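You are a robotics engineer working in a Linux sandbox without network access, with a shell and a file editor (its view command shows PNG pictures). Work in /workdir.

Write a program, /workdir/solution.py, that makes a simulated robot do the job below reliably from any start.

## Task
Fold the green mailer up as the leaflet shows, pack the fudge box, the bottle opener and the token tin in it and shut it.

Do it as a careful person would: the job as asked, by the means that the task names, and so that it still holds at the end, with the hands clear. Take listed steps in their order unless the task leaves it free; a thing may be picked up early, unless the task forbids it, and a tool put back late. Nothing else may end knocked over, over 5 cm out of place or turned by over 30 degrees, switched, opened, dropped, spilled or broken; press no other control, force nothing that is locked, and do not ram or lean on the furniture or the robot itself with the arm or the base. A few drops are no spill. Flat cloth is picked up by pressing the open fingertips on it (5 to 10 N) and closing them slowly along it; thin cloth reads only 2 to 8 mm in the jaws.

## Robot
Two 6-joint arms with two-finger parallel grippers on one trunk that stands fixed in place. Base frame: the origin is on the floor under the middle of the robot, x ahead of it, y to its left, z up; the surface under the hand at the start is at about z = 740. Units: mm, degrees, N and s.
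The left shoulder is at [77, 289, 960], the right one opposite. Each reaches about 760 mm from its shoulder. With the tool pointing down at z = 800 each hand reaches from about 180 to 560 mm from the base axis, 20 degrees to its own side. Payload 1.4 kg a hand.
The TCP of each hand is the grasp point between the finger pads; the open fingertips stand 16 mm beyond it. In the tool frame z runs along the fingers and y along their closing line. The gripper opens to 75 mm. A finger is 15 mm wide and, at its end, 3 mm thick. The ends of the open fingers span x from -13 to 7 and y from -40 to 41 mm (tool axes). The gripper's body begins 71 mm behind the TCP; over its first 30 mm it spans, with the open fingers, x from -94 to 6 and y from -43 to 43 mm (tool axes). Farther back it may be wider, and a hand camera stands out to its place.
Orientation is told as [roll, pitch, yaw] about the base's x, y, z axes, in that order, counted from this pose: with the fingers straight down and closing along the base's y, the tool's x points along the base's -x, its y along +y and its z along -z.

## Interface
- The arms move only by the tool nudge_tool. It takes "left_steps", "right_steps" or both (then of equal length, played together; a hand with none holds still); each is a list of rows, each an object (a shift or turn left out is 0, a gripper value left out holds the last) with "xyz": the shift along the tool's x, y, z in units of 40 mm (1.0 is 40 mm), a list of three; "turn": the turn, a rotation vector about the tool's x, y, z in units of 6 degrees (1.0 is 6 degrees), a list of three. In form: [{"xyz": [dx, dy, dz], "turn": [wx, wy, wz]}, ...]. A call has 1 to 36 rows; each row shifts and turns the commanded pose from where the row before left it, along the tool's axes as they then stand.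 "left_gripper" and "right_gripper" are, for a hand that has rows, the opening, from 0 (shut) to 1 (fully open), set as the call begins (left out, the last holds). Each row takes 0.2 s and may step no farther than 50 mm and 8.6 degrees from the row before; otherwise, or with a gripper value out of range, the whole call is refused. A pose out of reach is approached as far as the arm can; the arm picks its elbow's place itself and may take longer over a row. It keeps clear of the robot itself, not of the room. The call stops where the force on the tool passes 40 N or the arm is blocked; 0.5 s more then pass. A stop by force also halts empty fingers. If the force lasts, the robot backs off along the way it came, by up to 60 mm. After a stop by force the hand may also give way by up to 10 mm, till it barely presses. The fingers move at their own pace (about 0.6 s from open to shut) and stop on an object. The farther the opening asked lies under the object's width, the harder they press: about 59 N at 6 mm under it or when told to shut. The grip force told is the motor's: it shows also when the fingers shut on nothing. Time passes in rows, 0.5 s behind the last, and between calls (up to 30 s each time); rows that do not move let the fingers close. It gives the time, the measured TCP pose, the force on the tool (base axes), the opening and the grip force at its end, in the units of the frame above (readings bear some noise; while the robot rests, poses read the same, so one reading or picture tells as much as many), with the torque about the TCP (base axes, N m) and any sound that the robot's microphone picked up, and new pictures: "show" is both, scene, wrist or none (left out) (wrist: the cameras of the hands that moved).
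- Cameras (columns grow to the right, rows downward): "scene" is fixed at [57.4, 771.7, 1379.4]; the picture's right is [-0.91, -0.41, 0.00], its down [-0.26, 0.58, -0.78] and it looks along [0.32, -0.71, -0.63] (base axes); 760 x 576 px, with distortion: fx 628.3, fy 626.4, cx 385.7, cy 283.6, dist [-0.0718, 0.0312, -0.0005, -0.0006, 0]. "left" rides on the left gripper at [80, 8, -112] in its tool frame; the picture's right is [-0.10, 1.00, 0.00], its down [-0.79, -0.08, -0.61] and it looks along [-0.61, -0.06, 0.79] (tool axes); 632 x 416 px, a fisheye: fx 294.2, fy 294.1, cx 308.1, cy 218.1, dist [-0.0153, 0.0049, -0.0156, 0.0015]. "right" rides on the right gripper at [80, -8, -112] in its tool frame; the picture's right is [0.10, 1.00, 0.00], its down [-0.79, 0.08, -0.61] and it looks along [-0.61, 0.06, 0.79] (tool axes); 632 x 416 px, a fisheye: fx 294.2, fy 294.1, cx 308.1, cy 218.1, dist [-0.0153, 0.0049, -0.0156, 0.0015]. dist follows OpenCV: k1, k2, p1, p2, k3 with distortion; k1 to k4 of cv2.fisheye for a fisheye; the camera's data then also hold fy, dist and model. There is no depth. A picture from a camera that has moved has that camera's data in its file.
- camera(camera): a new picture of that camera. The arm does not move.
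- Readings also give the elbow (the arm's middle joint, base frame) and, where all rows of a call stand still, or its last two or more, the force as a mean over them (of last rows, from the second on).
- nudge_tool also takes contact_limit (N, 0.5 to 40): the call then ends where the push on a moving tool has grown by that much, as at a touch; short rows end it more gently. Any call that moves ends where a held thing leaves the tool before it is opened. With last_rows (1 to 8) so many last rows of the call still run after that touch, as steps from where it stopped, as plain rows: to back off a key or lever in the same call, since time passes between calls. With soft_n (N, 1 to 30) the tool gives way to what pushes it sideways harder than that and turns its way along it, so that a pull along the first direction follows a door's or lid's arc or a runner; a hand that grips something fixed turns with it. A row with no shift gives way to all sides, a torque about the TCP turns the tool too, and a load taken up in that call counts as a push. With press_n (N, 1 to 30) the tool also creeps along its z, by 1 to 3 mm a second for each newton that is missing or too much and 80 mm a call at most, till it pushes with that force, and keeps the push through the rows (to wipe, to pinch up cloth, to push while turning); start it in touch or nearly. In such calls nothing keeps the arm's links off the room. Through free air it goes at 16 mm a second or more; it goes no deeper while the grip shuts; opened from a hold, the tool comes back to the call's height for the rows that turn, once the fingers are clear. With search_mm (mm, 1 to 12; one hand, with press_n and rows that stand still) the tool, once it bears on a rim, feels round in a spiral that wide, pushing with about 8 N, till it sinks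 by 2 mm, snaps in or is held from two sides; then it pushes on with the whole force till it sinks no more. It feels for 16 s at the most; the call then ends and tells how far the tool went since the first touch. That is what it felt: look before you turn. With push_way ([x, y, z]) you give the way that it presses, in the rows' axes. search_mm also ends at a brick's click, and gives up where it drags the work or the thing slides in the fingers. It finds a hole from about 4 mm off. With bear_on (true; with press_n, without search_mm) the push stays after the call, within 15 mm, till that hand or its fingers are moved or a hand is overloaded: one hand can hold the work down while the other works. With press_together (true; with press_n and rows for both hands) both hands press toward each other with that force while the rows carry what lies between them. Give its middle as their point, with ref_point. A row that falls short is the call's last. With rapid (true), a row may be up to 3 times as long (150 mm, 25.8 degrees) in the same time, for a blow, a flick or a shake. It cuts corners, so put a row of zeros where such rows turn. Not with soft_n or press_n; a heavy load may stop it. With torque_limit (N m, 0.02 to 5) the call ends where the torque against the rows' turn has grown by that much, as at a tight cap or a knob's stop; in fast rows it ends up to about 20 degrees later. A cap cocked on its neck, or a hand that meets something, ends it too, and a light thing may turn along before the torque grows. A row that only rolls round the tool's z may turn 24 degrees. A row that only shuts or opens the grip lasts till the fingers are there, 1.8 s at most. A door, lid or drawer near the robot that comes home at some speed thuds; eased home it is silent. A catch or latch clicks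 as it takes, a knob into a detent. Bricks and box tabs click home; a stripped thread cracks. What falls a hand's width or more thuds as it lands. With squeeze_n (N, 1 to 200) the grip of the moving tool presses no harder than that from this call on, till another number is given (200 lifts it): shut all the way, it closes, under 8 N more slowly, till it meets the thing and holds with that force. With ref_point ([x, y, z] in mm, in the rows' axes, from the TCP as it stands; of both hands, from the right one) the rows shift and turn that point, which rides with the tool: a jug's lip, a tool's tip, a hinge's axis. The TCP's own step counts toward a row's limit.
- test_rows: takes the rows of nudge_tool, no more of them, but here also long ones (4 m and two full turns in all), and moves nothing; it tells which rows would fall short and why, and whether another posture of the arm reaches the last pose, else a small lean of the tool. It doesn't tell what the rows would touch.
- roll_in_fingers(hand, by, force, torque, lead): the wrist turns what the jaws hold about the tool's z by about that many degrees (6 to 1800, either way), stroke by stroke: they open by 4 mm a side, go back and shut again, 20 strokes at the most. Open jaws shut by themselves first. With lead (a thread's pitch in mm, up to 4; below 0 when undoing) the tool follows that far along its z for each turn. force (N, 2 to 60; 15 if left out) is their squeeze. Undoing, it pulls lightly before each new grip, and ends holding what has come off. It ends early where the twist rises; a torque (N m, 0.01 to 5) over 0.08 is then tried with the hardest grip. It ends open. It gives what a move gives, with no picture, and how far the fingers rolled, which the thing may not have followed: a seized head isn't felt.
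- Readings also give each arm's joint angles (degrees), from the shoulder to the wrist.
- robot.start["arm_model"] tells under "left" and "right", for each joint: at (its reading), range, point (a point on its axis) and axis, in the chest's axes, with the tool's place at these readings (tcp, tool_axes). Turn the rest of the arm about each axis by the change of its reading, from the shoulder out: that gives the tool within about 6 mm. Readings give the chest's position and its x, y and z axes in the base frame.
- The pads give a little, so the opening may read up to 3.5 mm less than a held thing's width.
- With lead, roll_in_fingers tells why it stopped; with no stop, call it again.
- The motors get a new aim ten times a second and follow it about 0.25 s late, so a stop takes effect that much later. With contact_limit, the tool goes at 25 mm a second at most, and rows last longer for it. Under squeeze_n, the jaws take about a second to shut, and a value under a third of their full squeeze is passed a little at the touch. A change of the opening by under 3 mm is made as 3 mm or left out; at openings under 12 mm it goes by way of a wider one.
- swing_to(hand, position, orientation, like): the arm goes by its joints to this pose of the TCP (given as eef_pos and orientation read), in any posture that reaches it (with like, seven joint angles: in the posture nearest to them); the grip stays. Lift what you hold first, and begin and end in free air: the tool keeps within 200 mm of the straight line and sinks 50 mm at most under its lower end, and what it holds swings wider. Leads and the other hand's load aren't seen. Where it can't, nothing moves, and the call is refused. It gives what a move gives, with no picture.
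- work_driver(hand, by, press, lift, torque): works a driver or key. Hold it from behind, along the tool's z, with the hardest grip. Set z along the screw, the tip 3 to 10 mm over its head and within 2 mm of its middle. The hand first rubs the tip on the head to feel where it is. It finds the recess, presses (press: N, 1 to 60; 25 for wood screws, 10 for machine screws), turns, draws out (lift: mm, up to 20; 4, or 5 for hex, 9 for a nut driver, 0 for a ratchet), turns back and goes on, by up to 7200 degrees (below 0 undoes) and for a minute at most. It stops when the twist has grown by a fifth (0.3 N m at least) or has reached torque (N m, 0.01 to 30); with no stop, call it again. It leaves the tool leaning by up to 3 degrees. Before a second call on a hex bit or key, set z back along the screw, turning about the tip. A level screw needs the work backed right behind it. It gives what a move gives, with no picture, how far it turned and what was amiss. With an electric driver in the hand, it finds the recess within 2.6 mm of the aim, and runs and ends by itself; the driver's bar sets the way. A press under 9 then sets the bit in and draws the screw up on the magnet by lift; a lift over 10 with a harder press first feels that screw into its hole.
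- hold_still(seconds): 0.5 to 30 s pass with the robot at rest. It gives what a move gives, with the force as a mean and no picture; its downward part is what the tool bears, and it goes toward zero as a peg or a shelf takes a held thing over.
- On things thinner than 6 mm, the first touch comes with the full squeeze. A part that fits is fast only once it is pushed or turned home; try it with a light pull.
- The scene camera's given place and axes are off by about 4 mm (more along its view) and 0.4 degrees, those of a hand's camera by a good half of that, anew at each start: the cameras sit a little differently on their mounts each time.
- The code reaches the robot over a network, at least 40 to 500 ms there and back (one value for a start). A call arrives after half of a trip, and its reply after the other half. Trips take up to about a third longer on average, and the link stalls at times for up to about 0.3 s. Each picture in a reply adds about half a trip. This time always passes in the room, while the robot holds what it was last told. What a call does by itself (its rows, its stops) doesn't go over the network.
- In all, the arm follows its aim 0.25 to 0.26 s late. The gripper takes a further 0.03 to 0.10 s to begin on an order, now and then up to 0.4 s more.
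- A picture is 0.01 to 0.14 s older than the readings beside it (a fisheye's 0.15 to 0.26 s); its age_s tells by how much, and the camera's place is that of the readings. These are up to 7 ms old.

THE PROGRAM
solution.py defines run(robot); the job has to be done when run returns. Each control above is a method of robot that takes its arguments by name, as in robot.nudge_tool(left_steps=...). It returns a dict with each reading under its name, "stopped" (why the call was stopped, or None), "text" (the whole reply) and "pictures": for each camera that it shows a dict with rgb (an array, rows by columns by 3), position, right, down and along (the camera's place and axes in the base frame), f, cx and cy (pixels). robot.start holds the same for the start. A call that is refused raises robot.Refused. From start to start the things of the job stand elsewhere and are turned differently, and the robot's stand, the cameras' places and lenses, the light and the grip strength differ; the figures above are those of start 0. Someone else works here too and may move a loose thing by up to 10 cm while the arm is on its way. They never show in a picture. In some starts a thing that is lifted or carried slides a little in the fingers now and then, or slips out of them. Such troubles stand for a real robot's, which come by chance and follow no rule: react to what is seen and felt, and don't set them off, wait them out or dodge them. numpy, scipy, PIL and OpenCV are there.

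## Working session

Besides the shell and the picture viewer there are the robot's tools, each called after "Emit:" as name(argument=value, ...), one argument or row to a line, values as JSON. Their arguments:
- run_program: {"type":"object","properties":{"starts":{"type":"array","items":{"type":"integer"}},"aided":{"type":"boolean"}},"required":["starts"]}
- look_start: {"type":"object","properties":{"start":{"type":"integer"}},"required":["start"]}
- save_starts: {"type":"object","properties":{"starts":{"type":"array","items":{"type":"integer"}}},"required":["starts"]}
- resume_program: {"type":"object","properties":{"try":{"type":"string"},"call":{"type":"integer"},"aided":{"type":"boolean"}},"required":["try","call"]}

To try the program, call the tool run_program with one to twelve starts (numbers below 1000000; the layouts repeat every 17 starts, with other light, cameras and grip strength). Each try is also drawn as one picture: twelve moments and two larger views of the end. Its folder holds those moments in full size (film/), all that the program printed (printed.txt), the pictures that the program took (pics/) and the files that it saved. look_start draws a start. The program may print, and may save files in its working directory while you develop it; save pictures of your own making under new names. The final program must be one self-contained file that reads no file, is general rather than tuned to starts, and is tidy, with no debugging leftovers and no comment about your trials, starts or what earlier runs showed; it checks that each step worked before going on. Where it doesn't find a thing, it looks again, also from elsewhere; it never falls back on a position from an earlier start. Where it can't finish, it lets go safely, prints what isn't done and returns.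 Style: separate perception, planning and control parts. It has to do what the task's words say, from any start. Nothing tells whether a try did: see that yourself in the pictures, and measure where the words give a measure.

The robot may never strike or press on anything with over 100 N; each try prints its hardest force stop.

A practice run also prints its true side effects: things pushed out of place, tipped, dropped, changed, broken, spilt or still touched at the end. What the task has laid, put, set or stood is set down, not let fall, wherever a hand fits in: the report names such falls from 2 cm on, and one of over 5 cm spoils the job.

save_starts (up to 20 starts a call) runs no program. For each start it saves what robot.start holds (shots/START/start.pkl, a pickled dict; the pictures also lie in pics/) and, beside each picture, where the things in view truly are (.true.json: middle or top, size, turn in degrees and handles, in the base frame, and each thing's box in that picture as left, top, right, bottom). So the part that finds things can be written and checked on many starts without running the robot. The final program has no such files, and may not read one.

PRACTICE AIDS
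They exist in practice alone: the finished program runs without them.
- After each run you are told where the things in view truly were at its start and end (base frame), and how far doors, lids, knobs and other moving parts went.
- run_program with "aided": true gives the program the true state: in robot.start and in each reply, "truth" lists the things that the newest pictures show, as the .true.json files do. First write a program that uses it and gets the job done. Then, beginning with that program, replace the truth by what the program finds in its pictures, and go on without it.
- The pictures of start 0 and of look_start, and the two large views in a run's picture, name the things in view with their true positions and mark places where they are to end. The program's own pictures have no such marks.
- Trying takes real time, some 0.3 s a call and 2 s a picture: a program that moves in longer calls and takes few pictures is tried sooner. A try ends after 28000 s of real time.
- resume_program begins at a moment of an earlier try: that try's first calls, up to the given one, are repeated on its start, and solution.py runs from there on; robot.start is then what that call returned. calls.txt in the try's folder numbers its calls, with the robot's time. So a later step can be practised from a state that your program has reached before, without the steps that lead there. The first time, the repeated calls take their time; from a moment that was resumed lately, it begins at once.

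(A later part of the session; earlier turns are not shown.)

```bash
cd /workdir; sed -n 400,768p src/g_job.py
```

```text
            if side in self.locked:
                self.angles.update({("inner", side): 90, ("back ear", side): 89, ("front ear", side): 89})
        self.lift(*self.rig.arms, by=100)

    def is_rolled(self, side):
        return side in self.locked and self.angles["outer", side] > 80

    def approach(self, arm, item, grip):
        """Hover over the item and look at it; False if it no longer lies where it was."""
        self.rig.travel({arm: item.pose @ grip @ HOVER}, grips={arm: 75})
        view = self.rig.look(arm)
        score, pose = find_item(view, item, item.pose, 50)
        log("approach", item.name, score, gap(pose, item.pose))
        if score < SURE - 0.1:
            if not self.spot(item, [view]):
                self.search(item)
            return False
        moved, item.pose = gap(pose, item.pose), pose
        note_item(item)
        return np.linalg.norm(moved[:2]) < 25 and abs(moved[5]) < 15

    def take_up(self, arm, item, grip):
        """Close the fingers on the item; False if they hold nothing."""
        rig, pick = self.rig, item.pose @ grip
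        rig.move({arm: pick @ shift(0, 0, -24)}, grips={arm: min(75, item.grip_width + 28)}, rest=2)
        rig.settle(arm)
        rig.move({arm: pick}, speed=45, rest=2)
        note("at item", arm, Bench(item.pose))
        rig.grip({arm: 0}, squeeze_n=30)
        rig.grip({arm: 0})
        note("gripped", arm, Bench(item.pose))
        if not item.fills(arm.width):
            self.set_free(arm, 75)
            return False
        rig.load = Load(arm, item, grip)
        rig.move({arm: shift(0, 0, CARRY_HEIGHT) @ arm.goal}, speed=80)
        return True

    def set_down(self, target, height=CARRY_HEIGHT):
        """Carry the load to a place on the table and let go of it there."""
        rig, (arm, item, grip) = self.rig, self.rig.load
        rig.travel({arm: shift(0, 0, height) @ target @ grip}, speed=150)
        rig.move({arm: shift(0, 0, 12) @ target @ grip}, speed=100, rest=0)
        rig.move({arm: shift(0, 0, -1) @ target @ grip}, speed=40, rest=2)
        item.pose = target
        self.set_free(arm, item.grip_width + 20)

    def set_free(self, arm, width):
        self.rig.load = None
        self.rig.move({arm: [arm.goal @ shift(0, 0, -z) for z in (30, 75)]}, grips={arm: width}, wait=3, squeeze_n=200)

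    def drag_item(self, arm, item, way):
        """Pull an item that lies too awkwardly for a grip, with the fingertips on its top."""
        rig, before = self.rig, item.pose
        if not self.approach(arm, item, inv(before) @ way[0]):
            return
        way = shift(*(item.pose - before)[:3, 3]) @ way
        rig.move({arm: shift(0, 0, 14) @ way[0]}, grips={arm: 0}, rest=2)
        rig.settle(arm)
        rig.move({arm: way[0]}, speed=40)
        rig.press({arm: -6 * UP}, 0.3)
        note("on item", arm, Bench(item.pose))
        rig.move({arm: way[1:]}, push={arm: 6 * (TABLE_FRICTION * unit(way[-1, :3, 3] - way[0, :3, 3]) - UP)}, speed=80)
        item.pose = shift(*(arm.pose - way[0])[:2, 3], 0) @ item.pose
        self.lift(arm, by=70)

    def move_aside(self, item, zone):
        """Bring an item toward a free spot within easy reach, outside the zone."""
        arm, obstacles = self.arm_at(item.side), panel_edges(self.box, self.angles)
        others = np.vstack([i.footprint() for i in self.items if i is not item] + [obstacles[:, :2]])
        spot = free_spot(item, arm, self.table, zone, others)
        targets = flat_pose(*spot, yaw_of(item.pose) + np.array([0, 45, -45, 90, -90]))
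        plan = plan_carry(arm, item, item.grips(np.arange(-32, 41, 8)), targets, obstacles)
        log("aside", item.name, spot, plan is not None)
        if plan is None:
            return self.drag_item(arm, item, plan_drag(arm, item, spot, obstacles))
        grip, target = plan
        if self.approach(arm, item, grip) and self.take_up(arm, item, grip):
            self.set_down(target)

    def in_the_way(self):
        zone = work_zone(self.box, self.table)
        return [item for item in self.items if zone.distance(item.footprint()).min() < 0]

    def clear_space(self):
        """Move one of the items out of the way; the outer ones go first."""
        item = max(self.in_the_way(), key=lambda item: abs(item.pose[1, 3]))
        self.move_aside(item, work_zone(self.box, self.table))

    def put_in(self, arm, item, grip, slot):
        """Carry the item over the wall and set it down on the floor of the box."""
        rig, side = self.rig, item.side
        if not self.take_up(arm, item, grip):
            return
        tilt = turn_about(slot[:3, 3], [item.tilt, 0, 0])
        place = shift(0, 0, abs(np.sin(np.radians(item.tilt))) * item.grip_width / 2) @ tilt @ slot
        above = tilt @ shift(0, 0, 82) @ inv(tilt) @ place
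        beside = shift(side * 230 - above[0, 3], -25 - above[1, 3], 0) @ above
        rig.travel({arm: self.box @ beside @ grip}, speed=150)
        score, pose = find_item(rig.look(arm), item, arm.pose @ inv(grip), 12)
        log("in hand", score, gap(grip @ inv(arm.pose) @ pose, np.eye(4)))
        if score > SURE - 0.15:
            grip = inv(pose) @ arm.pose
        box = self.box
        if self.measure([rig.look(self.arm_at(-side))], {}) and self.lies_at(box, 6, 3):
            self.box = box
        rig.move({arm: self.box @ above @ grip}, rest=2)
        note("above", arm, Bench(self.box))
        rig.settle(arm)
        rig.move({arm: self.box @ blend(place, above, 0.27) @ grip}, speed=70, rest=2)
        rig.settle(arm)
        note("in", arm, Bench(self.box))
        rig.move({arm: self.box @ shift(0, 0, -1) @ place @ grip}, speed=40, rest=2)
        note("down", arm, Bench(self.box))
        item.pose, rig.load = self.box @ slot, None
        rig.move({arm: self.box @ above @ grip}, grips={arm: arm.width + 7}, wait=3, speed=90, squeeze_n=200)
        rig.grip({arm: 75})
        score, pose = find_item(rig.look(arm), item, item.pose, 25)
        log("in box", score, apply(inv(self.box), pose[:3, 3]), yaw_of(inv(self.box) @ pose))
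        rig.move({arm: self.box @ shift(0, -15, 30) @ beside @ grip}, speed=200, rest=0)
        if score > SURE - 0.15:
            item.pose = pose
            note_item(item)
        else:
            self.search(item)

    def is_packed(self, item):
        return (np.abs(apply(inv(self.box), item.pose[:3, 3])[:2]) < [80, 48]).all()

    def pack(self, item):
        """Put the item in; one that is not handy for that is first brought nearer."""
        arm, obstacles = self.arm_at(item.side), panel_edges(self.box, self.angles)
        slots = flat_pose(item.slot[0] * self.items[-1].side, item.slot[1], item.turns, BOARD)
        plan = plan_carry(arm, item, item.grips([0]), self.box @ slots, obstacles, -item.side * self.box[:3, 0])
        if plan is None:
            self.move_aside(item, Zone(obstacles + 70 * unit(obstacles - self.box[:3, 3])))
        elif self.approach(arm, item, plan[0]):
            self.put_in(arm, item, plan[0], inv(self.box) @ plan[1])

    def steer(self, ways, forces, bench, grips=None, gain=0.12):
        """Follow poses one by one, {arm: poses}; the expected forces are trimmed by how far each hand lags."""
        trim = {arm: np.zeros(3) for arm in ways}
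        for i in range(max(len(way) for way in ways.values())):
            self.rig.move({arm: way[i] for arm, way in ways.items()}, push={arm: forces[arm][i] + trim[arm] for arm in ways},
                          speed=70, grips=grips)
            for arm in ways:
                trim[arm] = np.clip(trim[arm] + gain * gap(arm.goal, arm.pose)[:3], -3, 3)
                note(f"steer {np.round(trim[arm] @ bench.frame[:3, :3], 1)}", arm, bench)

    def crease_lid(self):
        """Press the lid down once, so that it will stay half shut when the wings are in."""
        rig, arm, bench = self.rig, self.arm_at(RIGHT), Bench(self.box)

        def pose(lid, along, lean):
            return bench.hand(on_panel("tuck" if along > 115 else "lid", {"back": 89, "lid": lid, "tuck": 21}, [15, 122 + along, -4]), 22, lean)

        # lid angle, how far along the lid the fingertip is, lean; a long lever keeps the box from sliding
        stages = [(-12, 160, (50, -3)), (10, 159, (43, 0)), (30, 157, (34, 0)), (48, 152, (26, -3)), (60, 128, (20, -6)),
                  (74, 102, (15, -10)), (88, 95, (15, -10))]
        start = shift(*bench.vector([0, 14, 0])) @ pose(*stages[0])
        rig.travel({arm: shift(*bench.vector([110, -10, 25])) @ start}, grips={arm: 0})
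        rig.move({arm: [shift(*bench.vector([30, 0, 25])) @ start, start]})
        for stage in stages:
            rig.move({arm: pose(*stage)}, push={arm: -max(0, stage[0] / 25) * UP}, speed=80)
            note("creasing", arm, bench)
        self.dwell()
        rig.move({arm: bench.hand([25, -31, 150], 22, (20, -10))}, speed=60)
        rig.move({arm: bench.hand([140, -40, 190], 60, (25, -25))})

    def fold_wings(self):
        rig, wing = self.rig, ("wing", 1)
        benches = {self.arm_at(side): Bench(self.box, side) for side in (LEFT, RIGHT)}
        leans = {rig.left: 34, rig.right: 29}

        def hold(arm, lid, angle):
            on_wing = inv(panel_poses({"back": 90})[wing]) @ hand([122, 59, 136], 180, (leans[arm], 0))
            return benches[arm].place(panel_poses({"back": 89, "lid": lid, wing: angle})[wing] @ on_wing)

        def go(stages, down=0, **options):
            rig.move({arm: [hold(arm, *stage) for stage in stages] for arm in benches}, push={arm: -down * UP for arm in benches}, **options)
            for arm, b in benches.items(): note("wing", arm, b)

        rig.travel({arm: hold(arm, 48, 0) @ shift(15, 0, -70) for arm in benches}, grips={arm: 70 for arm in benches})
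        go([(48, 0)], speed=80, rest=2)
        self.grip_card(*benches)
        self.box = CLOSING_POSE
        benches = {self.arm_at(side): Bench(self.box, side) for side in (LEFT, RIGHT)}
        go([(40, 0)], 1, speed=60)
        go([(13, 0)], 3, speed=100)
        go([(13, a) for a in np.linspace(0, 50, 4)], 3, speed=120)
        go([(13, a) for a in np.linspace(50, 95, 4)], 3, speed=120, rest=2)
        go([(25, 95)], 2, speed=100)
        go([(43, 92)], 1, speed=90, rest=2)
        rig.move({arm: arm.goal @ shift(0, 0, -36) for arm in benches}, grips={arm: 16 for arm in benches}, wait=3, speed=60)
        for arm, b in benches.items(): note("let go", arm, b)
        rig.move({arm: [shift(*b.vector([40, 0, 0])) @ arm.goal, b.hand([185, -50, 150], 90, (20, -45))] for arm, b in benches.items()})

    def back_box(self, start, offset):
        """The right hand goes behind the back wall; the left one goes to its start by way of an offset from it."""
        rig, bench = self.rig, Bench(self.box)
        stand, near = bench.place(BEHIND_BOX), shift(*bench.vector(offset)) @ start
        rig.travel({rig.right: bench.place(BESIDE_BOX), rig.left: shift(*bench.vector([-60, -10, 35])) @ near},
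                   grips=dict.fromkeys(rig.arms, 0), rest=0)
        rig.move({rig.right: [shift(*bench.vector([x, 12, 0])) @ stand for x in (90, 0)],
                  rig.left: [shift(*bench.vector(offset)) @ near, near]}, rest=2)
        rig.settle(rig.left)
        rig.move({rig.right: stand, rig.left: start}, speed=40)
        note("at start", rig.left, bench)

    def leave_box(self, offsets):
        """Both hands draw back from the box, the left one by way of three offsets."""
        rig, bench = self.rig, Bench(self.box)
        rig.move({rig.left: [shift(*bench.vector(offset)) @ rig.left.goal for offset in offsets],
                  rig.right: [rig.right.goal, shift(*bench.vector([0, 12, 0])) @ rig.right.goal, bench.place(BESIDE_BOX)]}, speed=100)

    def push_tuck(self, hold, width, stages):
        """Push through stages of (two numbers for the pose, force back, force down) while the box is backed."""
        rig, bench = self.rig, Bench(self.box)
        forces = np.array([[0, back, -down] for *_, back, down in stages])
        self.steer({rig.left: bench.place([hold(*stage[:2]) for stage in stages]), rig.right: [rig.right.goal] * len(stages)},
                   {rig.left: bench.vector(forces), rig.right: bench.vector(forces * [0, -1, 0])}, bench, {rig.left: width})

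    def crease_tuck(self):
        """Press the lid down by its tuck, and bend the tuck over the top of the front wall."""
        def by_tip(lid, tuck):
            return hand(on_tuck(lid, tuck, 46, -3), 0, (-27, -15))

        lid, tuck = self.angles["lid"], self.angles["tuck"]
        self.back_box(Bench(self.box).place(by_tip(lid, tuck)), [0, -8, 12])
        down = [(angle, tuck + 4, 0, 1) for angle in np.linspace(lid, 88, 4)[1:]]
        self.push_tuck(by_tip, 0, down + [(89, 22, 1, 2.7), (88, 36, 2.2, 3.3), (87, 49, 3.8, 3.6), (86, 58, 5.5, 3.8), (86, 60, 6, 4)])
        self.dwell()
        self.leave_box([[0, -22, 14], [0, -48, 50], [-50, -50, 110]])

    def tuck_in(self):
        """First a finger's side bends the tuck by its edge, then the open fingers lead it behind the front wall."""
        rig, worker = self.rig, self.rig.left

        def by_edge(lid, tuck):
            return hand(on_tuck(lid, tuck, 58, 1.3), 0, (-27, np.interp(tuck, [30, 95], [-17, -9]))) @ shift(0, -8.5, 19)

        def astride(lid, tuck):
            return hand(on_tuck(lid, tuck, 42, -1), 0, (-18, np.interp(lid + tuck, [140, 170], [-40, -30]))) @ shift(0, 24, 0)

        def on_lid(lid, lean):
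            return hand(on_panel("lid", {"back": 89, "lid": lid}, [0, 197, -1]), 0, (-18, -lean)) @ shift(0, -29, 0)

        bench, lid, tuck = Bench(self.box), self.angles["lid"], self.angles["tuck"]
        self.back_box(bench.place(by_edge(lid, tuck)), [0, -12, 0])
        self.push_tuck(by_edge, 0, [(np.interp(angle, [tuck, 85, 95], [lid, 48, 47]), angle, 7, np.interp(angle, [45, 95], [0, 2.3]))
                                    for angle in np.linspace(tuck, 95, 7)[1:]])
        self.dwell()
        rig.move({worker: bench.place([by_edge(48, angle) for angle in (85, 70, 55)] + [shift(0, -25, 8) @ by_edge(48, 50)]),
                  rig.right: [rig.right.goal] * 4}, speed=80)
        note("released", worker, bench)
        rig.move({worker: bench.place(shift(0, -75, 5) @ astride(45, 15))}, rest=0)
        rig.move({worker: bench.place(astride(45, 15))}, grips={worker: 48}, rest=2)
        self.angles.update(lid=47, tuck=54)
        if self.measure([rig.look(worker)], {"lid": 47, "tuck": 54}) and self.angles["tuck"] < 34:
            return self.leave_box([[0, -10, 10], [0, -20, 30], [-50, -20, 50]])
        bench, lid, tuck = Bench(self.box), self.angles["lid"], np.clip(self.angles["tuck"], 48, 60)
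        rig.move({worker: bench.place(astride(lid, tuck - 16)), rig.right: bench.place(BEHIND_BOX)}, rest=2)
        rig.settle(worker)
        rig.move({worker: bench.place(astride(lid, tuck))}, speed=40)
        note("at face", worker, bench)
        self.push_tuck(astride, 48, [(lid + 1, tuck + 12, 3.3, 2.6), (50, 82, 4, 2.6), (51, 95, 4.5, 2.6), (52, 108, 5, 2.6),
                                     (55, 114, 5, 3), (62, 114, 4.5, 3.4), (67, 111, 3.7, 3.8)])
        self.push_tuck(on_lid, 58, [(70, 22, 0, 4), (73, 12, 0, 4), (78, 4, 0, 5), (84, -2, 0, 6), (90, -5, 0, 8)])
        self.leave_box([[0, 0, 10], [0, 0, 50], [0, 0, 110]])

    def shut_lid(self):
        rig, worker, bench = self.rig, self.arm_at(LEFT), Bench(self.box)
        grip = 0, (-12, -4)
        rig.move({worker: bench.hand([0, -32, 110], *grip)}, grips={worker: 0})
        for z, force in ((85, 2), (72, 5), (64, 9)):
            rig.move({worker: bench.hand([0, -32, z], *grip)}, push={worker: -force * UP}, speed=40)
            note("shutting", worker, bench)
        self.dwell()
        self.lift(worker, by=100)

    def lies_at(self, target, within, turned):
        off = gap(self.box, target)
        return np.linalg.norm(off[:2]) < within and abs(off[5]) < turned

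    def stages(self):
        """The job in its order."""
        def both(name, angle):
            return {(name, LEFT): angle, (name, RIGHT): angle}

        def folded(least):
            return lambda: all(self.angles[name] > angle for name, angle in least.items())

        def sideways(within, turned):
            return Stage("turn the blank", self.turn_sideways, {}, lambda: self.lies_at(sideways_pose(self.table), within, turned), 8)

        def square(within, turned):
            return Stage("turn the mailer", self.turn_square, {"front": 88}, lambda: self.lies_at(square_pose(self.table), within, turned), 5)

        still_sideways, still_square = sideways(35, 14), square(30, 10)
        yield Stage("clear the space", self.clear_space, {}, lambda: not self.in_the_way(), 12)
        yield sideways(15, 6)
        yield Stage("loosen the front wall", self.loosen_front, {"front": 20}, folded({"front": 10}), 6, still_sideways)
        yield Stage("loosen the tuck", self.loosen_tuck, {"tuck": 21}, folded({"tuck": 10}), 6, still_sideways)
        yield Stage("raise the back wall", self.fold_back, {"back": 91, "lid": -6, "tuck": 18, **both("back ear", -40)},
                    folded({"back": 82}), 3, still_sideways)
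        yield Stage("raise the front wall", self.fold_front, {"front": 90, **both("front ear", -29)}, folded({"front": 82}), 3)
        yield square(20, 6)
        for side, hand_name in ((LEFT, "left"), (RIGHT, "right")):
            ears = [("back ear", side), ("front ear", side)]
            yield Stage(f"fold the {hand_name} ears", partial(self.fold_ears, side), {**dict.fromkeys(ears, 84), "back": 83, "front": 83},
                        folded(dict.fromkeys(ears, 70)), 4, still_square)
        for side, hand_name in ((RIGHT, "right"), (LEFT, "left")):
            yield Stage(f"roll the {hand_name} side", partial(self.roll_side, side),
                        {("outer", side): 90, ("top", side): 90, "back": 88, "front": 88}, partial(self.is_rolled, side), 4, still_square)
        for item in self.items:
            yield Stage(f"pack the {item.name}", partial(self.pack, item), {}, partial(self.is_packed, item), 8, still_square)
        yield Stage("crease the lid", self.crease_lid, {"lid": 53, "tuck": 20, **both("wing", -11)}, folded({"lid": 38}), 3)
        yield Stage("fold the wings", self.fold_wings, {"lid": 39, "tuck": 4, **both("wing", 87)}, folded(both("wing", 72)), 3)
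        creased = Stage("crease the tuck", self.crease_tuck, {"lid": 70, "tuck": 30}, folded({"tuck": 18}), 3)
        yield creased
        yield Stage("tuck the lid in", self.tuck_in, {"lid": 91, "tuck": 88}, folded({"lid": 75, "tuck": 75}), 4, creased)
        yield Stage("shut the lid", self.shut_lid, {"lid": 91}, folded({"lid": 86}), 3)

    def back_off(self):
        """Put back what is carried, let go, and draw both hands out along their fingers and then up."""
        rig = self.rig
        for _ in range(3):
            if rig.load and rig.load.item.fills(rig.load.arm.width):
                arm, item, grip = rig.load
                with suppress(Trouble):
                    rig.move({arm: arm.goal @ shift(0, 0, min(0, arm.goal[2, 3] - TABLE_Z - 100))}, speed=60)
                    self.set_down(item.pose, 90)
        rig.load = None
        for arm in rig.arms:
            if arm.goal[2, 3] < 900:
                with suppress(Trouble):
                    rig.move({arm: [arm.pose @ shift(0, 0, -z) for z in (5, 70)]}, grips={arm: min(75, arm.width + 16)},
                             wait=3, speed=80, squeeze_n=200)
                    rig.move({arm: shift(0, 30 * arm.outward, max(0, 900 - arm.goal[2, 3])) @ arm.goal})

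    def achieve(self, stage):
        """Work at a stage, and measure the mailer after each try, until it is done."""
        for _ in range(stage.tries):
            if stage.done():
                return
            if stage.first:
                self.achieve(stage.first)
            try:
                stage.action()
            except Trouble as trouble:
                log("TROUBLE", trouble)
                self.back_off()
            self.locate(stage.changes)
        if not stage.done():
            raise Trouble(f"it did not work to {stage.name}")


def run(robot):
    job = Job(Rig(robot))
    to_do = list(job.stages())
    try:
        job.survey()
        while to_do:
            job.achieve(to_do[0])
            to_do.pop(0)
        print("The mailer is folded, packed and shut.")
    except (Trouble, robot.Refused) as trouble:
        job.back_off()
        print(f"Stopped: {trouble}. Not done: {', '.join(stage.name for stage in to_do)}.")
```

```bash
cd /workdir; cat src/d_things.py src/e_see.py
```

```text
# ======================================================================
# The things to pack
# ======================================================================

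class Item:
    """A flat thing; x runs along it. slot is its place in the box, tilt how it is leant going in."""
    height = 17

    def __init__(self, name, size, parts, grip_width, grip_at, slot, tilt, lead=3):
        self.name, (self.length, self.width), self.parts = name, size, parts
        self.grip_width, self.grip_at, self.slot, self.tilt = grip_width, grip_at, slot, tilt
        self.lead = lead   # how far the grip lies toward the hand's camera
        self.round = self.length == self.width
        self.radius = self.length / 2 + (0 if self.round else 5)
        self.turns = np.arange(0, 360, 20 if self.round else 180)
        self.pose = None

    @property
    def side(self):
        return LEFT if self.pose[1, 3] > 60 else RIGHT

    def fills(self, opening):
        """Whether fingers that stand this wide may be holding it."""
        return abs(opening - self.grip_width) < 6

    def footprint(self):
        return apply(self.pose, np.pad(outline_points(np.vstack([part.outlines[0] for part in self.parts]), 12), ((0, 0), (0, 1))))[:, :2]

    def grips(self, pitches):
        """Fingertip poses in the item's frame, leant toward the hand's bulk by these angles."""
        return np.array([frame(rot([0, 0, turn]), (self.grip_at, 0, 0))
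                         @ hand([-self.lead, 0, 5.5 + np.sin(np.radians(pitch)) * (13 if pitch > 0 else -7)], 0, (pitch, 0))
                         for turn in self.turns for pitch in pitches])


Part = namedtuple("Part", "colours weight outlines bottom top")


def things_to_pack():
    def oblong(first, last, width):
        return [[(first, -width / 2), (last, -width / 2), (last, width / 2), (first, width / 2)]]

    disc = [26.5 * rot(np.outer(np.arange(0, 360, 15), UP))[:, :2, 0]]
    return [Item("fudge box", (100, 48), [Part([CREAM], 1, oblong(-50, 50, 48), 5, 17)], 48, 0, (-28, 23), 15, lead=8),
            Item("bottle opener", (114, 34), [Part([BROWN], 0.7, oblong(-57, 21, 24), 2, 15),
                                              Part([GREY, CREAM], 0.35, oblong(21, 57, 34), 7, 10)], 26, -6, (-20, -22), 0),
            Item("token tin", (53, 53), [Part([RED, BROWN], 1, disc, 0, 17)], 53, 0, (53, 21), 16)]


# ======================================================================
# Perception: the table, the things on it and the mailer
# ======================================================================

def best_match(view, parts, plane, reach, cell, yaws):
    """Search a plane near its origin for a flat shape. Returns a score (1 at best) and the shape's pose."""
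    height, band = parts[0].top, int(7 / cell) + 1
    half = int((max(np.linalg.norm(o, axis=1).max() for part in parts for o in part.outlines) + 25) / cell) + band
    nx, ny = np.int32(np.broadcast_to(reach, 2) / cell) + half
    y, x = np.mgrid[-ny:ny + 1, -nx:nx + 1] * cell
    colours = view.colours_at(apply(plane, np.dstack([x, y, np.full(x.shape, height)])))
    own = [np.float32(np.where(colours == UNSEEN, 0.3, np.isin(colours, part.colours))) for part in parts]
    foreign = np.maximum(own[0], 0.6 * np.float32(~np.isin(colours, [UNSEEN, WOOD, GREEN])))
    eye = apply(inv(plane), view.pose[:3, 3]) if np.max(reach) < 60 else 1e6 * UP
    best = -1, plane
    for yaw in yaws:
        masks = np.zeros((len(parts), 2 * half + 1, 2 * half + 1), np.uint8)
        for mask, part in zip(masks, parts):
            for outline in part.outlines:
                corners = np.asarray(outline) @ rot(yaw * UP)[:2, :2].T - eye[:2]
                corners = np.vstack([eye[:2] + corners * (eye[2] - height) / (eye[2] - z) for z in (part.bottom, part.top)])
                cv2.fillConvexPoly(mask, cv2.convexHull(np.int32((corners / cell + half) * 8)), 1, shift=3)
        whole = masks.max(0)
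        ring = cv2.dilate(whole, cv2.getStructuringElement(cv2.MORPH_ELLIPSE, (2 * band + 1,) * 2)) - whole
        score = sum(weight * cv2.matchTemplate(image, np.float32(mask / mask.sum()), cv2.TM_CCORR)
                    for weight, image, mask in zip([part.weight for part in parts] + [-1], own + [foreign], [*masks, ring]))
        if score.max() > best[0]:
            row, column = np.unravel_index(score.argmax(), score.shape)
            best = score.max(), plane @ flat_pose((column + half - nx) * cell, (row + half - ny) * cell, yaw, 0)
    return best


def find_item(view, item, plane, reach):
    """The score and the pose of an item that lies on this plane, within reach of its origin."""
    if np.max(reach) > 15:
        yaws = [0] if item.round else np.arange(-84, 276 if len(item.parts) > 1 else 96, 12)
        plane = best_match(view, item.parts, plane, reach, 4 if np.max(reach) > 60 else 2, yaws)[1]
    return best_match(view, item.parts, plane, 12, 1, [0] if item.round else np.arange(-10, 11, 2))


class Table:
    """The open part of the table top: from its near edge to the leaflet's foot, and from its right to its left edge."""

    def __init__(self, views):
        xs, ys = np.arange(60, 1000, 8), np.arange(-720, 721, 8)
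        colours = np.array([view.colours_at(flat_pose(xs[:, None], ys, 0)[..., :3, 3]) for view in views])
        votes = np.sign((colours == WOOD).sum(0) - (colours == GREY).sum(0)) + 0.02 * (colours == GREEN).any(0) - 0.01
        ahead = votes.cumsum(0)
        self.near = np.median(xs[ahead[xs < 500].argmin(0)][np.abs(ys) < 450]) + 4
        self.far = np.percentile(xs[xs > 500][ahead[xs > 500].argmax(0)][np.abs(ys) < 180], 25)
        across = votes[(xs > self.near + 30) & (xs < 520)].cumsum(1)
        self.right, self.left = np.median(ys[across.argmin(1)]), np.median(ys[across.argmax(1)])

    def room(self, points):
        """How far points lie inside the open part."""
        x, y = np.moveaxis(points[..., :2], -1, 0)
        return np.minimum.reduce([x - self.near, self.far - x, y - self.right, self.left - y])


def rim_edges(view, camera, reach):
    """Where green gives way to the table near each rim point of the flat blank; camera is in the blank's frame."""
    uv, seen = view.project(RIM, camera)
    tangent = unit(view.project(RIM + np.cross(RIM_NORMALS, UP), camera)[0] - uv)
    normal = tangent[:, ::-1] * [1, -1]
    normal *= np.sign(((view.project(RIM + RIM_NORMALS, camera)[0] - uv) * normal).sum(1))[:, None]
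    steps = np.arange(-reach - 4, reach + 4.1, 0.5)
    across = uv[:, None] + steps[:, None] * normal[:, None]
    green = sample(cv2.GaussianBlur(view.rgb[..., 1] - view.rgb[..., 0], (0, 0), 0.7), across)
    colours = sample(view.colours, across, cv2.INTER_NEAREST)
    drop = green[:, 6:-10] - green[:, 10:-6]
    i, k = np.arange(len(RIM)), np.clip(drop.argmax(1), 1, drop.shape[1] - 2)
    a, b, c = drop[i, k - 1], drop[i, k], drop[i, k + 1]
    offset = steps[k + 8] + 0.5 * np.clip(0.5 * (a - c) / (a - 2 * b + c - 1e-6), -1, 1)
    return uv + offset[:, None] * normal, normal, seen & (colours[i, k + 2] == GREEN) & (colours[i, k + 15] == WOOD)


def fit_camera_to_blank(view, camera):
    """The camera's pose in the flat blank's frame, from a guess of it; None if too little of the rim fits."""
    step = np.zeros(6)
    for reach in (30, 20, 12, 6, 3, 3):
        edges, normal, seen = rim_edges(view, nudged(camera, step), reach)
        if seen.sum() < 30:
            return None

        def misfit(steps):
            return 3 * ((view.project(RIM[seen], nudged(camera, steps))[0] - edges[seen]) * normal[seen]).sum(-1)

        for tolerance in (reach, reach / 2, reach / 2):
            step = improve(misfit, step, 0, np.repeat([30.0, 6], 3), tolerance)
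    uv, inside = view.project(RIM + 6 * RIM_NORMALS, nudged(camera, step))
    visible = inside & np.isin(sample(view.colours, uv[None], cv2.INTER_NEAREST)[0], [WOOD, GREEN])
    return nudged(camera, step) if (np.abs(misfit(step)) < 2.5).sum() > max(80, 0.65 * visible.sum()) else None


def sight_blank(view, expected=None):
    """The camera's pose in the flat blank's frame, or None. The blank is searched for if it is not where expected."""
    card = [Part([GREEN], 1, [panel[3] for panel in PANELS.values()], 0, BOARD)]

    def guesses():
        if expected is not None:
            yield expected
            yield best_match(view, card, expected, 100, 6, np.arange(-12, 13, 4))[1]
        matches = [best_match(view, card, flat_pose(420, 0, 0), (260, 340), 8, yaw + np.arange(0, 30, 6)) for yaw in range(0, 360, 30)]
        yield from (pose for _, pose in sorted(matches, key=lambda match: -match[0])[:6])

    for guess in guesses():
        camera = fit_camera_to_blank(view, inv(guess) @ view.pose)
        if camera is not None and (view.pose @ inv(camera))[2, 2] > 0.98:
            return camera
    return None


CREASES = list(PANELS)[1:]
EDGES = [outline_points(panel[3], 5) for panel in PANELS.values()]
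EDGE_PANEL = np.concatenate([[number] * len(points) for number, points in enumerate(EDGES)])
EDGE_POINTS = np.pad(np.vstack(EDGES), ((0, 0), (0, 1)))


def mailer_poses(states):
    """The poses of all panels; a state is x, y, yaw and the crease angles."""
    states = np.moveaxis(states, -1, 0)
    box = flat_pose(*states[:3])
    return np.stack([box @ pose for pose in panel_poses(dict(zip(CREASES, states[3:]))).values()], -3)


class Silhouette:
    """Where green borders on the table in one view."""

    def __init__(self, view):
        self.view = view
        green = np.uint8(view.colours == GREEN)
        rows, columns = (index[::2] for index in np.nonzero(green > cv2.erode(green, np.ones((3, 3), np.uint8))))
        smooth = cv2.GaussianBlur(view.greenness, (0, 0), 0.7)
        slope = np.stack([cv2.Sobel(smooth, -1, *order)[rows, columns] / 8 for order in ((1, 0), (0, 1))], -1)
        outward = np.clip((smooth[rows, columns] - 0.27) / (np.linalg.norm(slope, axis=1) + 1e-6), -2, 2)
        normals = -unit(slope)
        rim = np.column_stack([columns, rows]) + outward[:, None] * normals
        if len(rim):
            beside = sample(view.colours, rim + np.multiply.outer([-2, 3.5, 6], normals), cv2.INTER_NEAREST)
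            clean = (beside.T == [GREEN, WOOD, WOOD]).all(1)
            rim, normals = rim[clean], normals[clean]
        self.rim, self.normals = rim, normals

    def pairs(self, poses):
        """Edge points of the model (panel, point) that should move to a rim pixel, along a direction; and how far."""
        view = self.view
        eye = (inv(poses) @ view.pose[:, 3])[EDGE_PANEL, :3]
        points = EDGE_POINTS + np.outer(eye[:, 2] > 0, BOARD * UP)
        uv, seen = view.project(place_points(poses, EDGE_PANEL, points))
        covered = np.zeros(view.colours.shape, np.uint8)
        for number in range(len(EDGES)):
            cv2.fillPoly(covered, [np.int32(uv[EDGE_PANEL == number] * 4)], 1, shift=2)
        bare = np.nonzero(sample(covered, self.rim[None] + 2 * self.normals, cv2.INTER_NEAREST)[0] == 0)[0]
        on_table = sample(view.colours, uv[None], cv2.INTER_NEAREST)[0] == WOOD
        astray = np.nonzero(on_table & seen & (np.abs(unit(eye - points)[:, 2]) > 0.12))[0]
        model = np.concatenate([astray, spatial.cKDTree(uv).query(self.rim[bare] + 0.7 * self.normals[bare])[1]])
        rim = np.concatenate([spatial.cKDTree(self.rim).query(uv[astray])[1], bare])
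        offset = self.rim[rim] - uv[model]
        way = np.where(np.linalg.norm(offset, axis=1, keepdims=True) > 6, unit(offset), self.normals[rim])
        return EDGE_PANEL[model], points[model], self.rim[rim], way, np.abs((offset * way).sum(1))


def place_points(poses, panels, points):
    poses = poses[..., panels, :3, :]
    return np.einsum("...ij,...j->...i", poses[..., :3], points) + poses[..., 3]


def mismatch(silhouettes, state):
    """How many rim points the mailer misses in this state."""
    misses = np.concatenate([silhouette.pairs(mailer_poses(state))[-1] for silhouette in silhouettes])
    return np.clip(misses / 4 - 0.25, 0, 1).sum()


def fit_mailer(silhouettes, expected, spread, bounds):
    """Fit the folded mailer to silhouettes, from a guess of its state."""
    state = expected
    for tolerance in (12, 12, 8, 8, 5, 3, 2, 1, 1, 0.7, 0.7):
        pairs = [silhouette.pairs(mailer_poses(state)) for silhouette in silhouettes]

        def misfit(states):
            poses = mailer_poses(states)
            return np.concatenate([((s.view.project(place_points(poses, panels, points))[0] - rim) * way).sum(-1)
                                   for s, (panels, points, rim, way, _) in zip(silhouettes, pairs)], -1) / 2

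        state = np.clip(improve(misfit, state, expected, spread, tolerance), *bounds)
    return state


def measure_mailer(views, box, angles, changes, most):
    """The mailer's pose and crease angles, or None if more than the share "most" of its outline does not fit.

    changes: the angles that the last step was meant to leave.
    """
    silhouettes = [s for s in map(Silhouette, views) if len(s.rim) > 20]
    points = sum(len(s.rim) for s in silhouettes)
    before, after = (np.array([*box[:2, 3], yaw_of(box)] + [a[name] for name in CREASES]) for a in (angles, {**angles, **changes}))
    spread = np.array([30, 30, 15] + [30.0 if name in changes else 2.0 for name in CREASES])
    bounds = (np.minimum(before, after) - np.pad([300, 300, 180], (0, len(CREASES)), constant_values=22),
              np.maximum(before, after) + np.pad([300, 300, 180], (0, len(CREASES)), constant_values=14))
    guesses = [after] + [before + share * (after - before) for share in (0, 0.7, 0.35) if changes]
    steps = [*np.diag([60, 60, 25]), *-np.diag([60, 60, 25])] + [rot(turn * UP) @ [120, 0, 0] for turn in range(0, 360, 45)]
    guesses += [after + np.pad(step, (0, len(CREASES))) for step in steps]
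    least, best = most * points, None
    for number, guess in enumerate(guesses if silhouettes else []):
        state = fit_mailer(silhouettes, guess, spread, bounds)
        missed = mismatch(silhouettes, state)
        if missed < least:
            least, best = missed, state
        if least < 0.05 * points and (number or not changes):
            break
    log("fit", round(least / (points + 1e-9), 3), [len(s.rim) for s in silhouettes])
    if best is None:
        return None
    for crease in range(len(best) - 1, 2, -1):   # what the silhouettes do not show stays as expected
        plain = np.where(np.arange(len(best)) == crease, after, best)
        if mismatch(silhouettes, plain) < least + 2.5 + 0.15 * abs(best - after)[crease]:
            best = plain
    return flat_pose(*best[:3]), dict(zip(CREASES, best[3:]))


def calibrate(arms, blank):
    """Fit the arms' error models to their sightings of the flat blank. Returns the blank's pose."""
    def misfit(guesses):
        blanks, misses = flat_pose(*guesses[:, -3:].T)[:, None], []
        for arm, errors in zip(arms, np.split(guesses[:, None, :-3], len(arms), -1)):
            if arm.sightings:
                q, cameras = map(np.array, zip(*arm.sightings))
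                miss = gap(blanks @ cameras @ inv(arm.mount), arm.chain.true_pose(q, errors))
                misses.append((miss / [.7, .7, .7, .15, .15, .15]).reshape(len(guesses), -1))
        return np.hstack(misses)

    guess = np.concatenate([arm.errors for arm in arms] + [[*blank[:2, 3], yaw_of(blank)]])
    expected = np.concatenate([ERROR_MEAN] * len(arms) + [guess[-3:]])
    spread = np.concatenate([ERROR_SPREAD] * len(arms) + [[100, 100, 30]])
    for tolerance in (30, 6, 3):
        guess = improve(misfit, guess, expected, spread, tolerance)
    for arm, errors in zip(arms, np.split(guess[:-3], len(arms))):
        arm.errors = errors
    log("misfit", np.sort(np.abs(misfit(guess[None])[0]))[-3:])
    return flat_pose(*guess[-3:])


def fit_mount(view, nominal, tips):
    """The camera's place on the hand, from the pixels at which it sees the fingertips."""
    def misfit(steps):
        return (view.project(FINGER_CORNERS, frame(origin=steps) @ nominal)[0] - tips).reshape(len(steps), -1) / 0.6

    return frame(origin=improve(misfit, np.zeros(3), 0, np.full(3, 2.0), 100)) @ nominal
```

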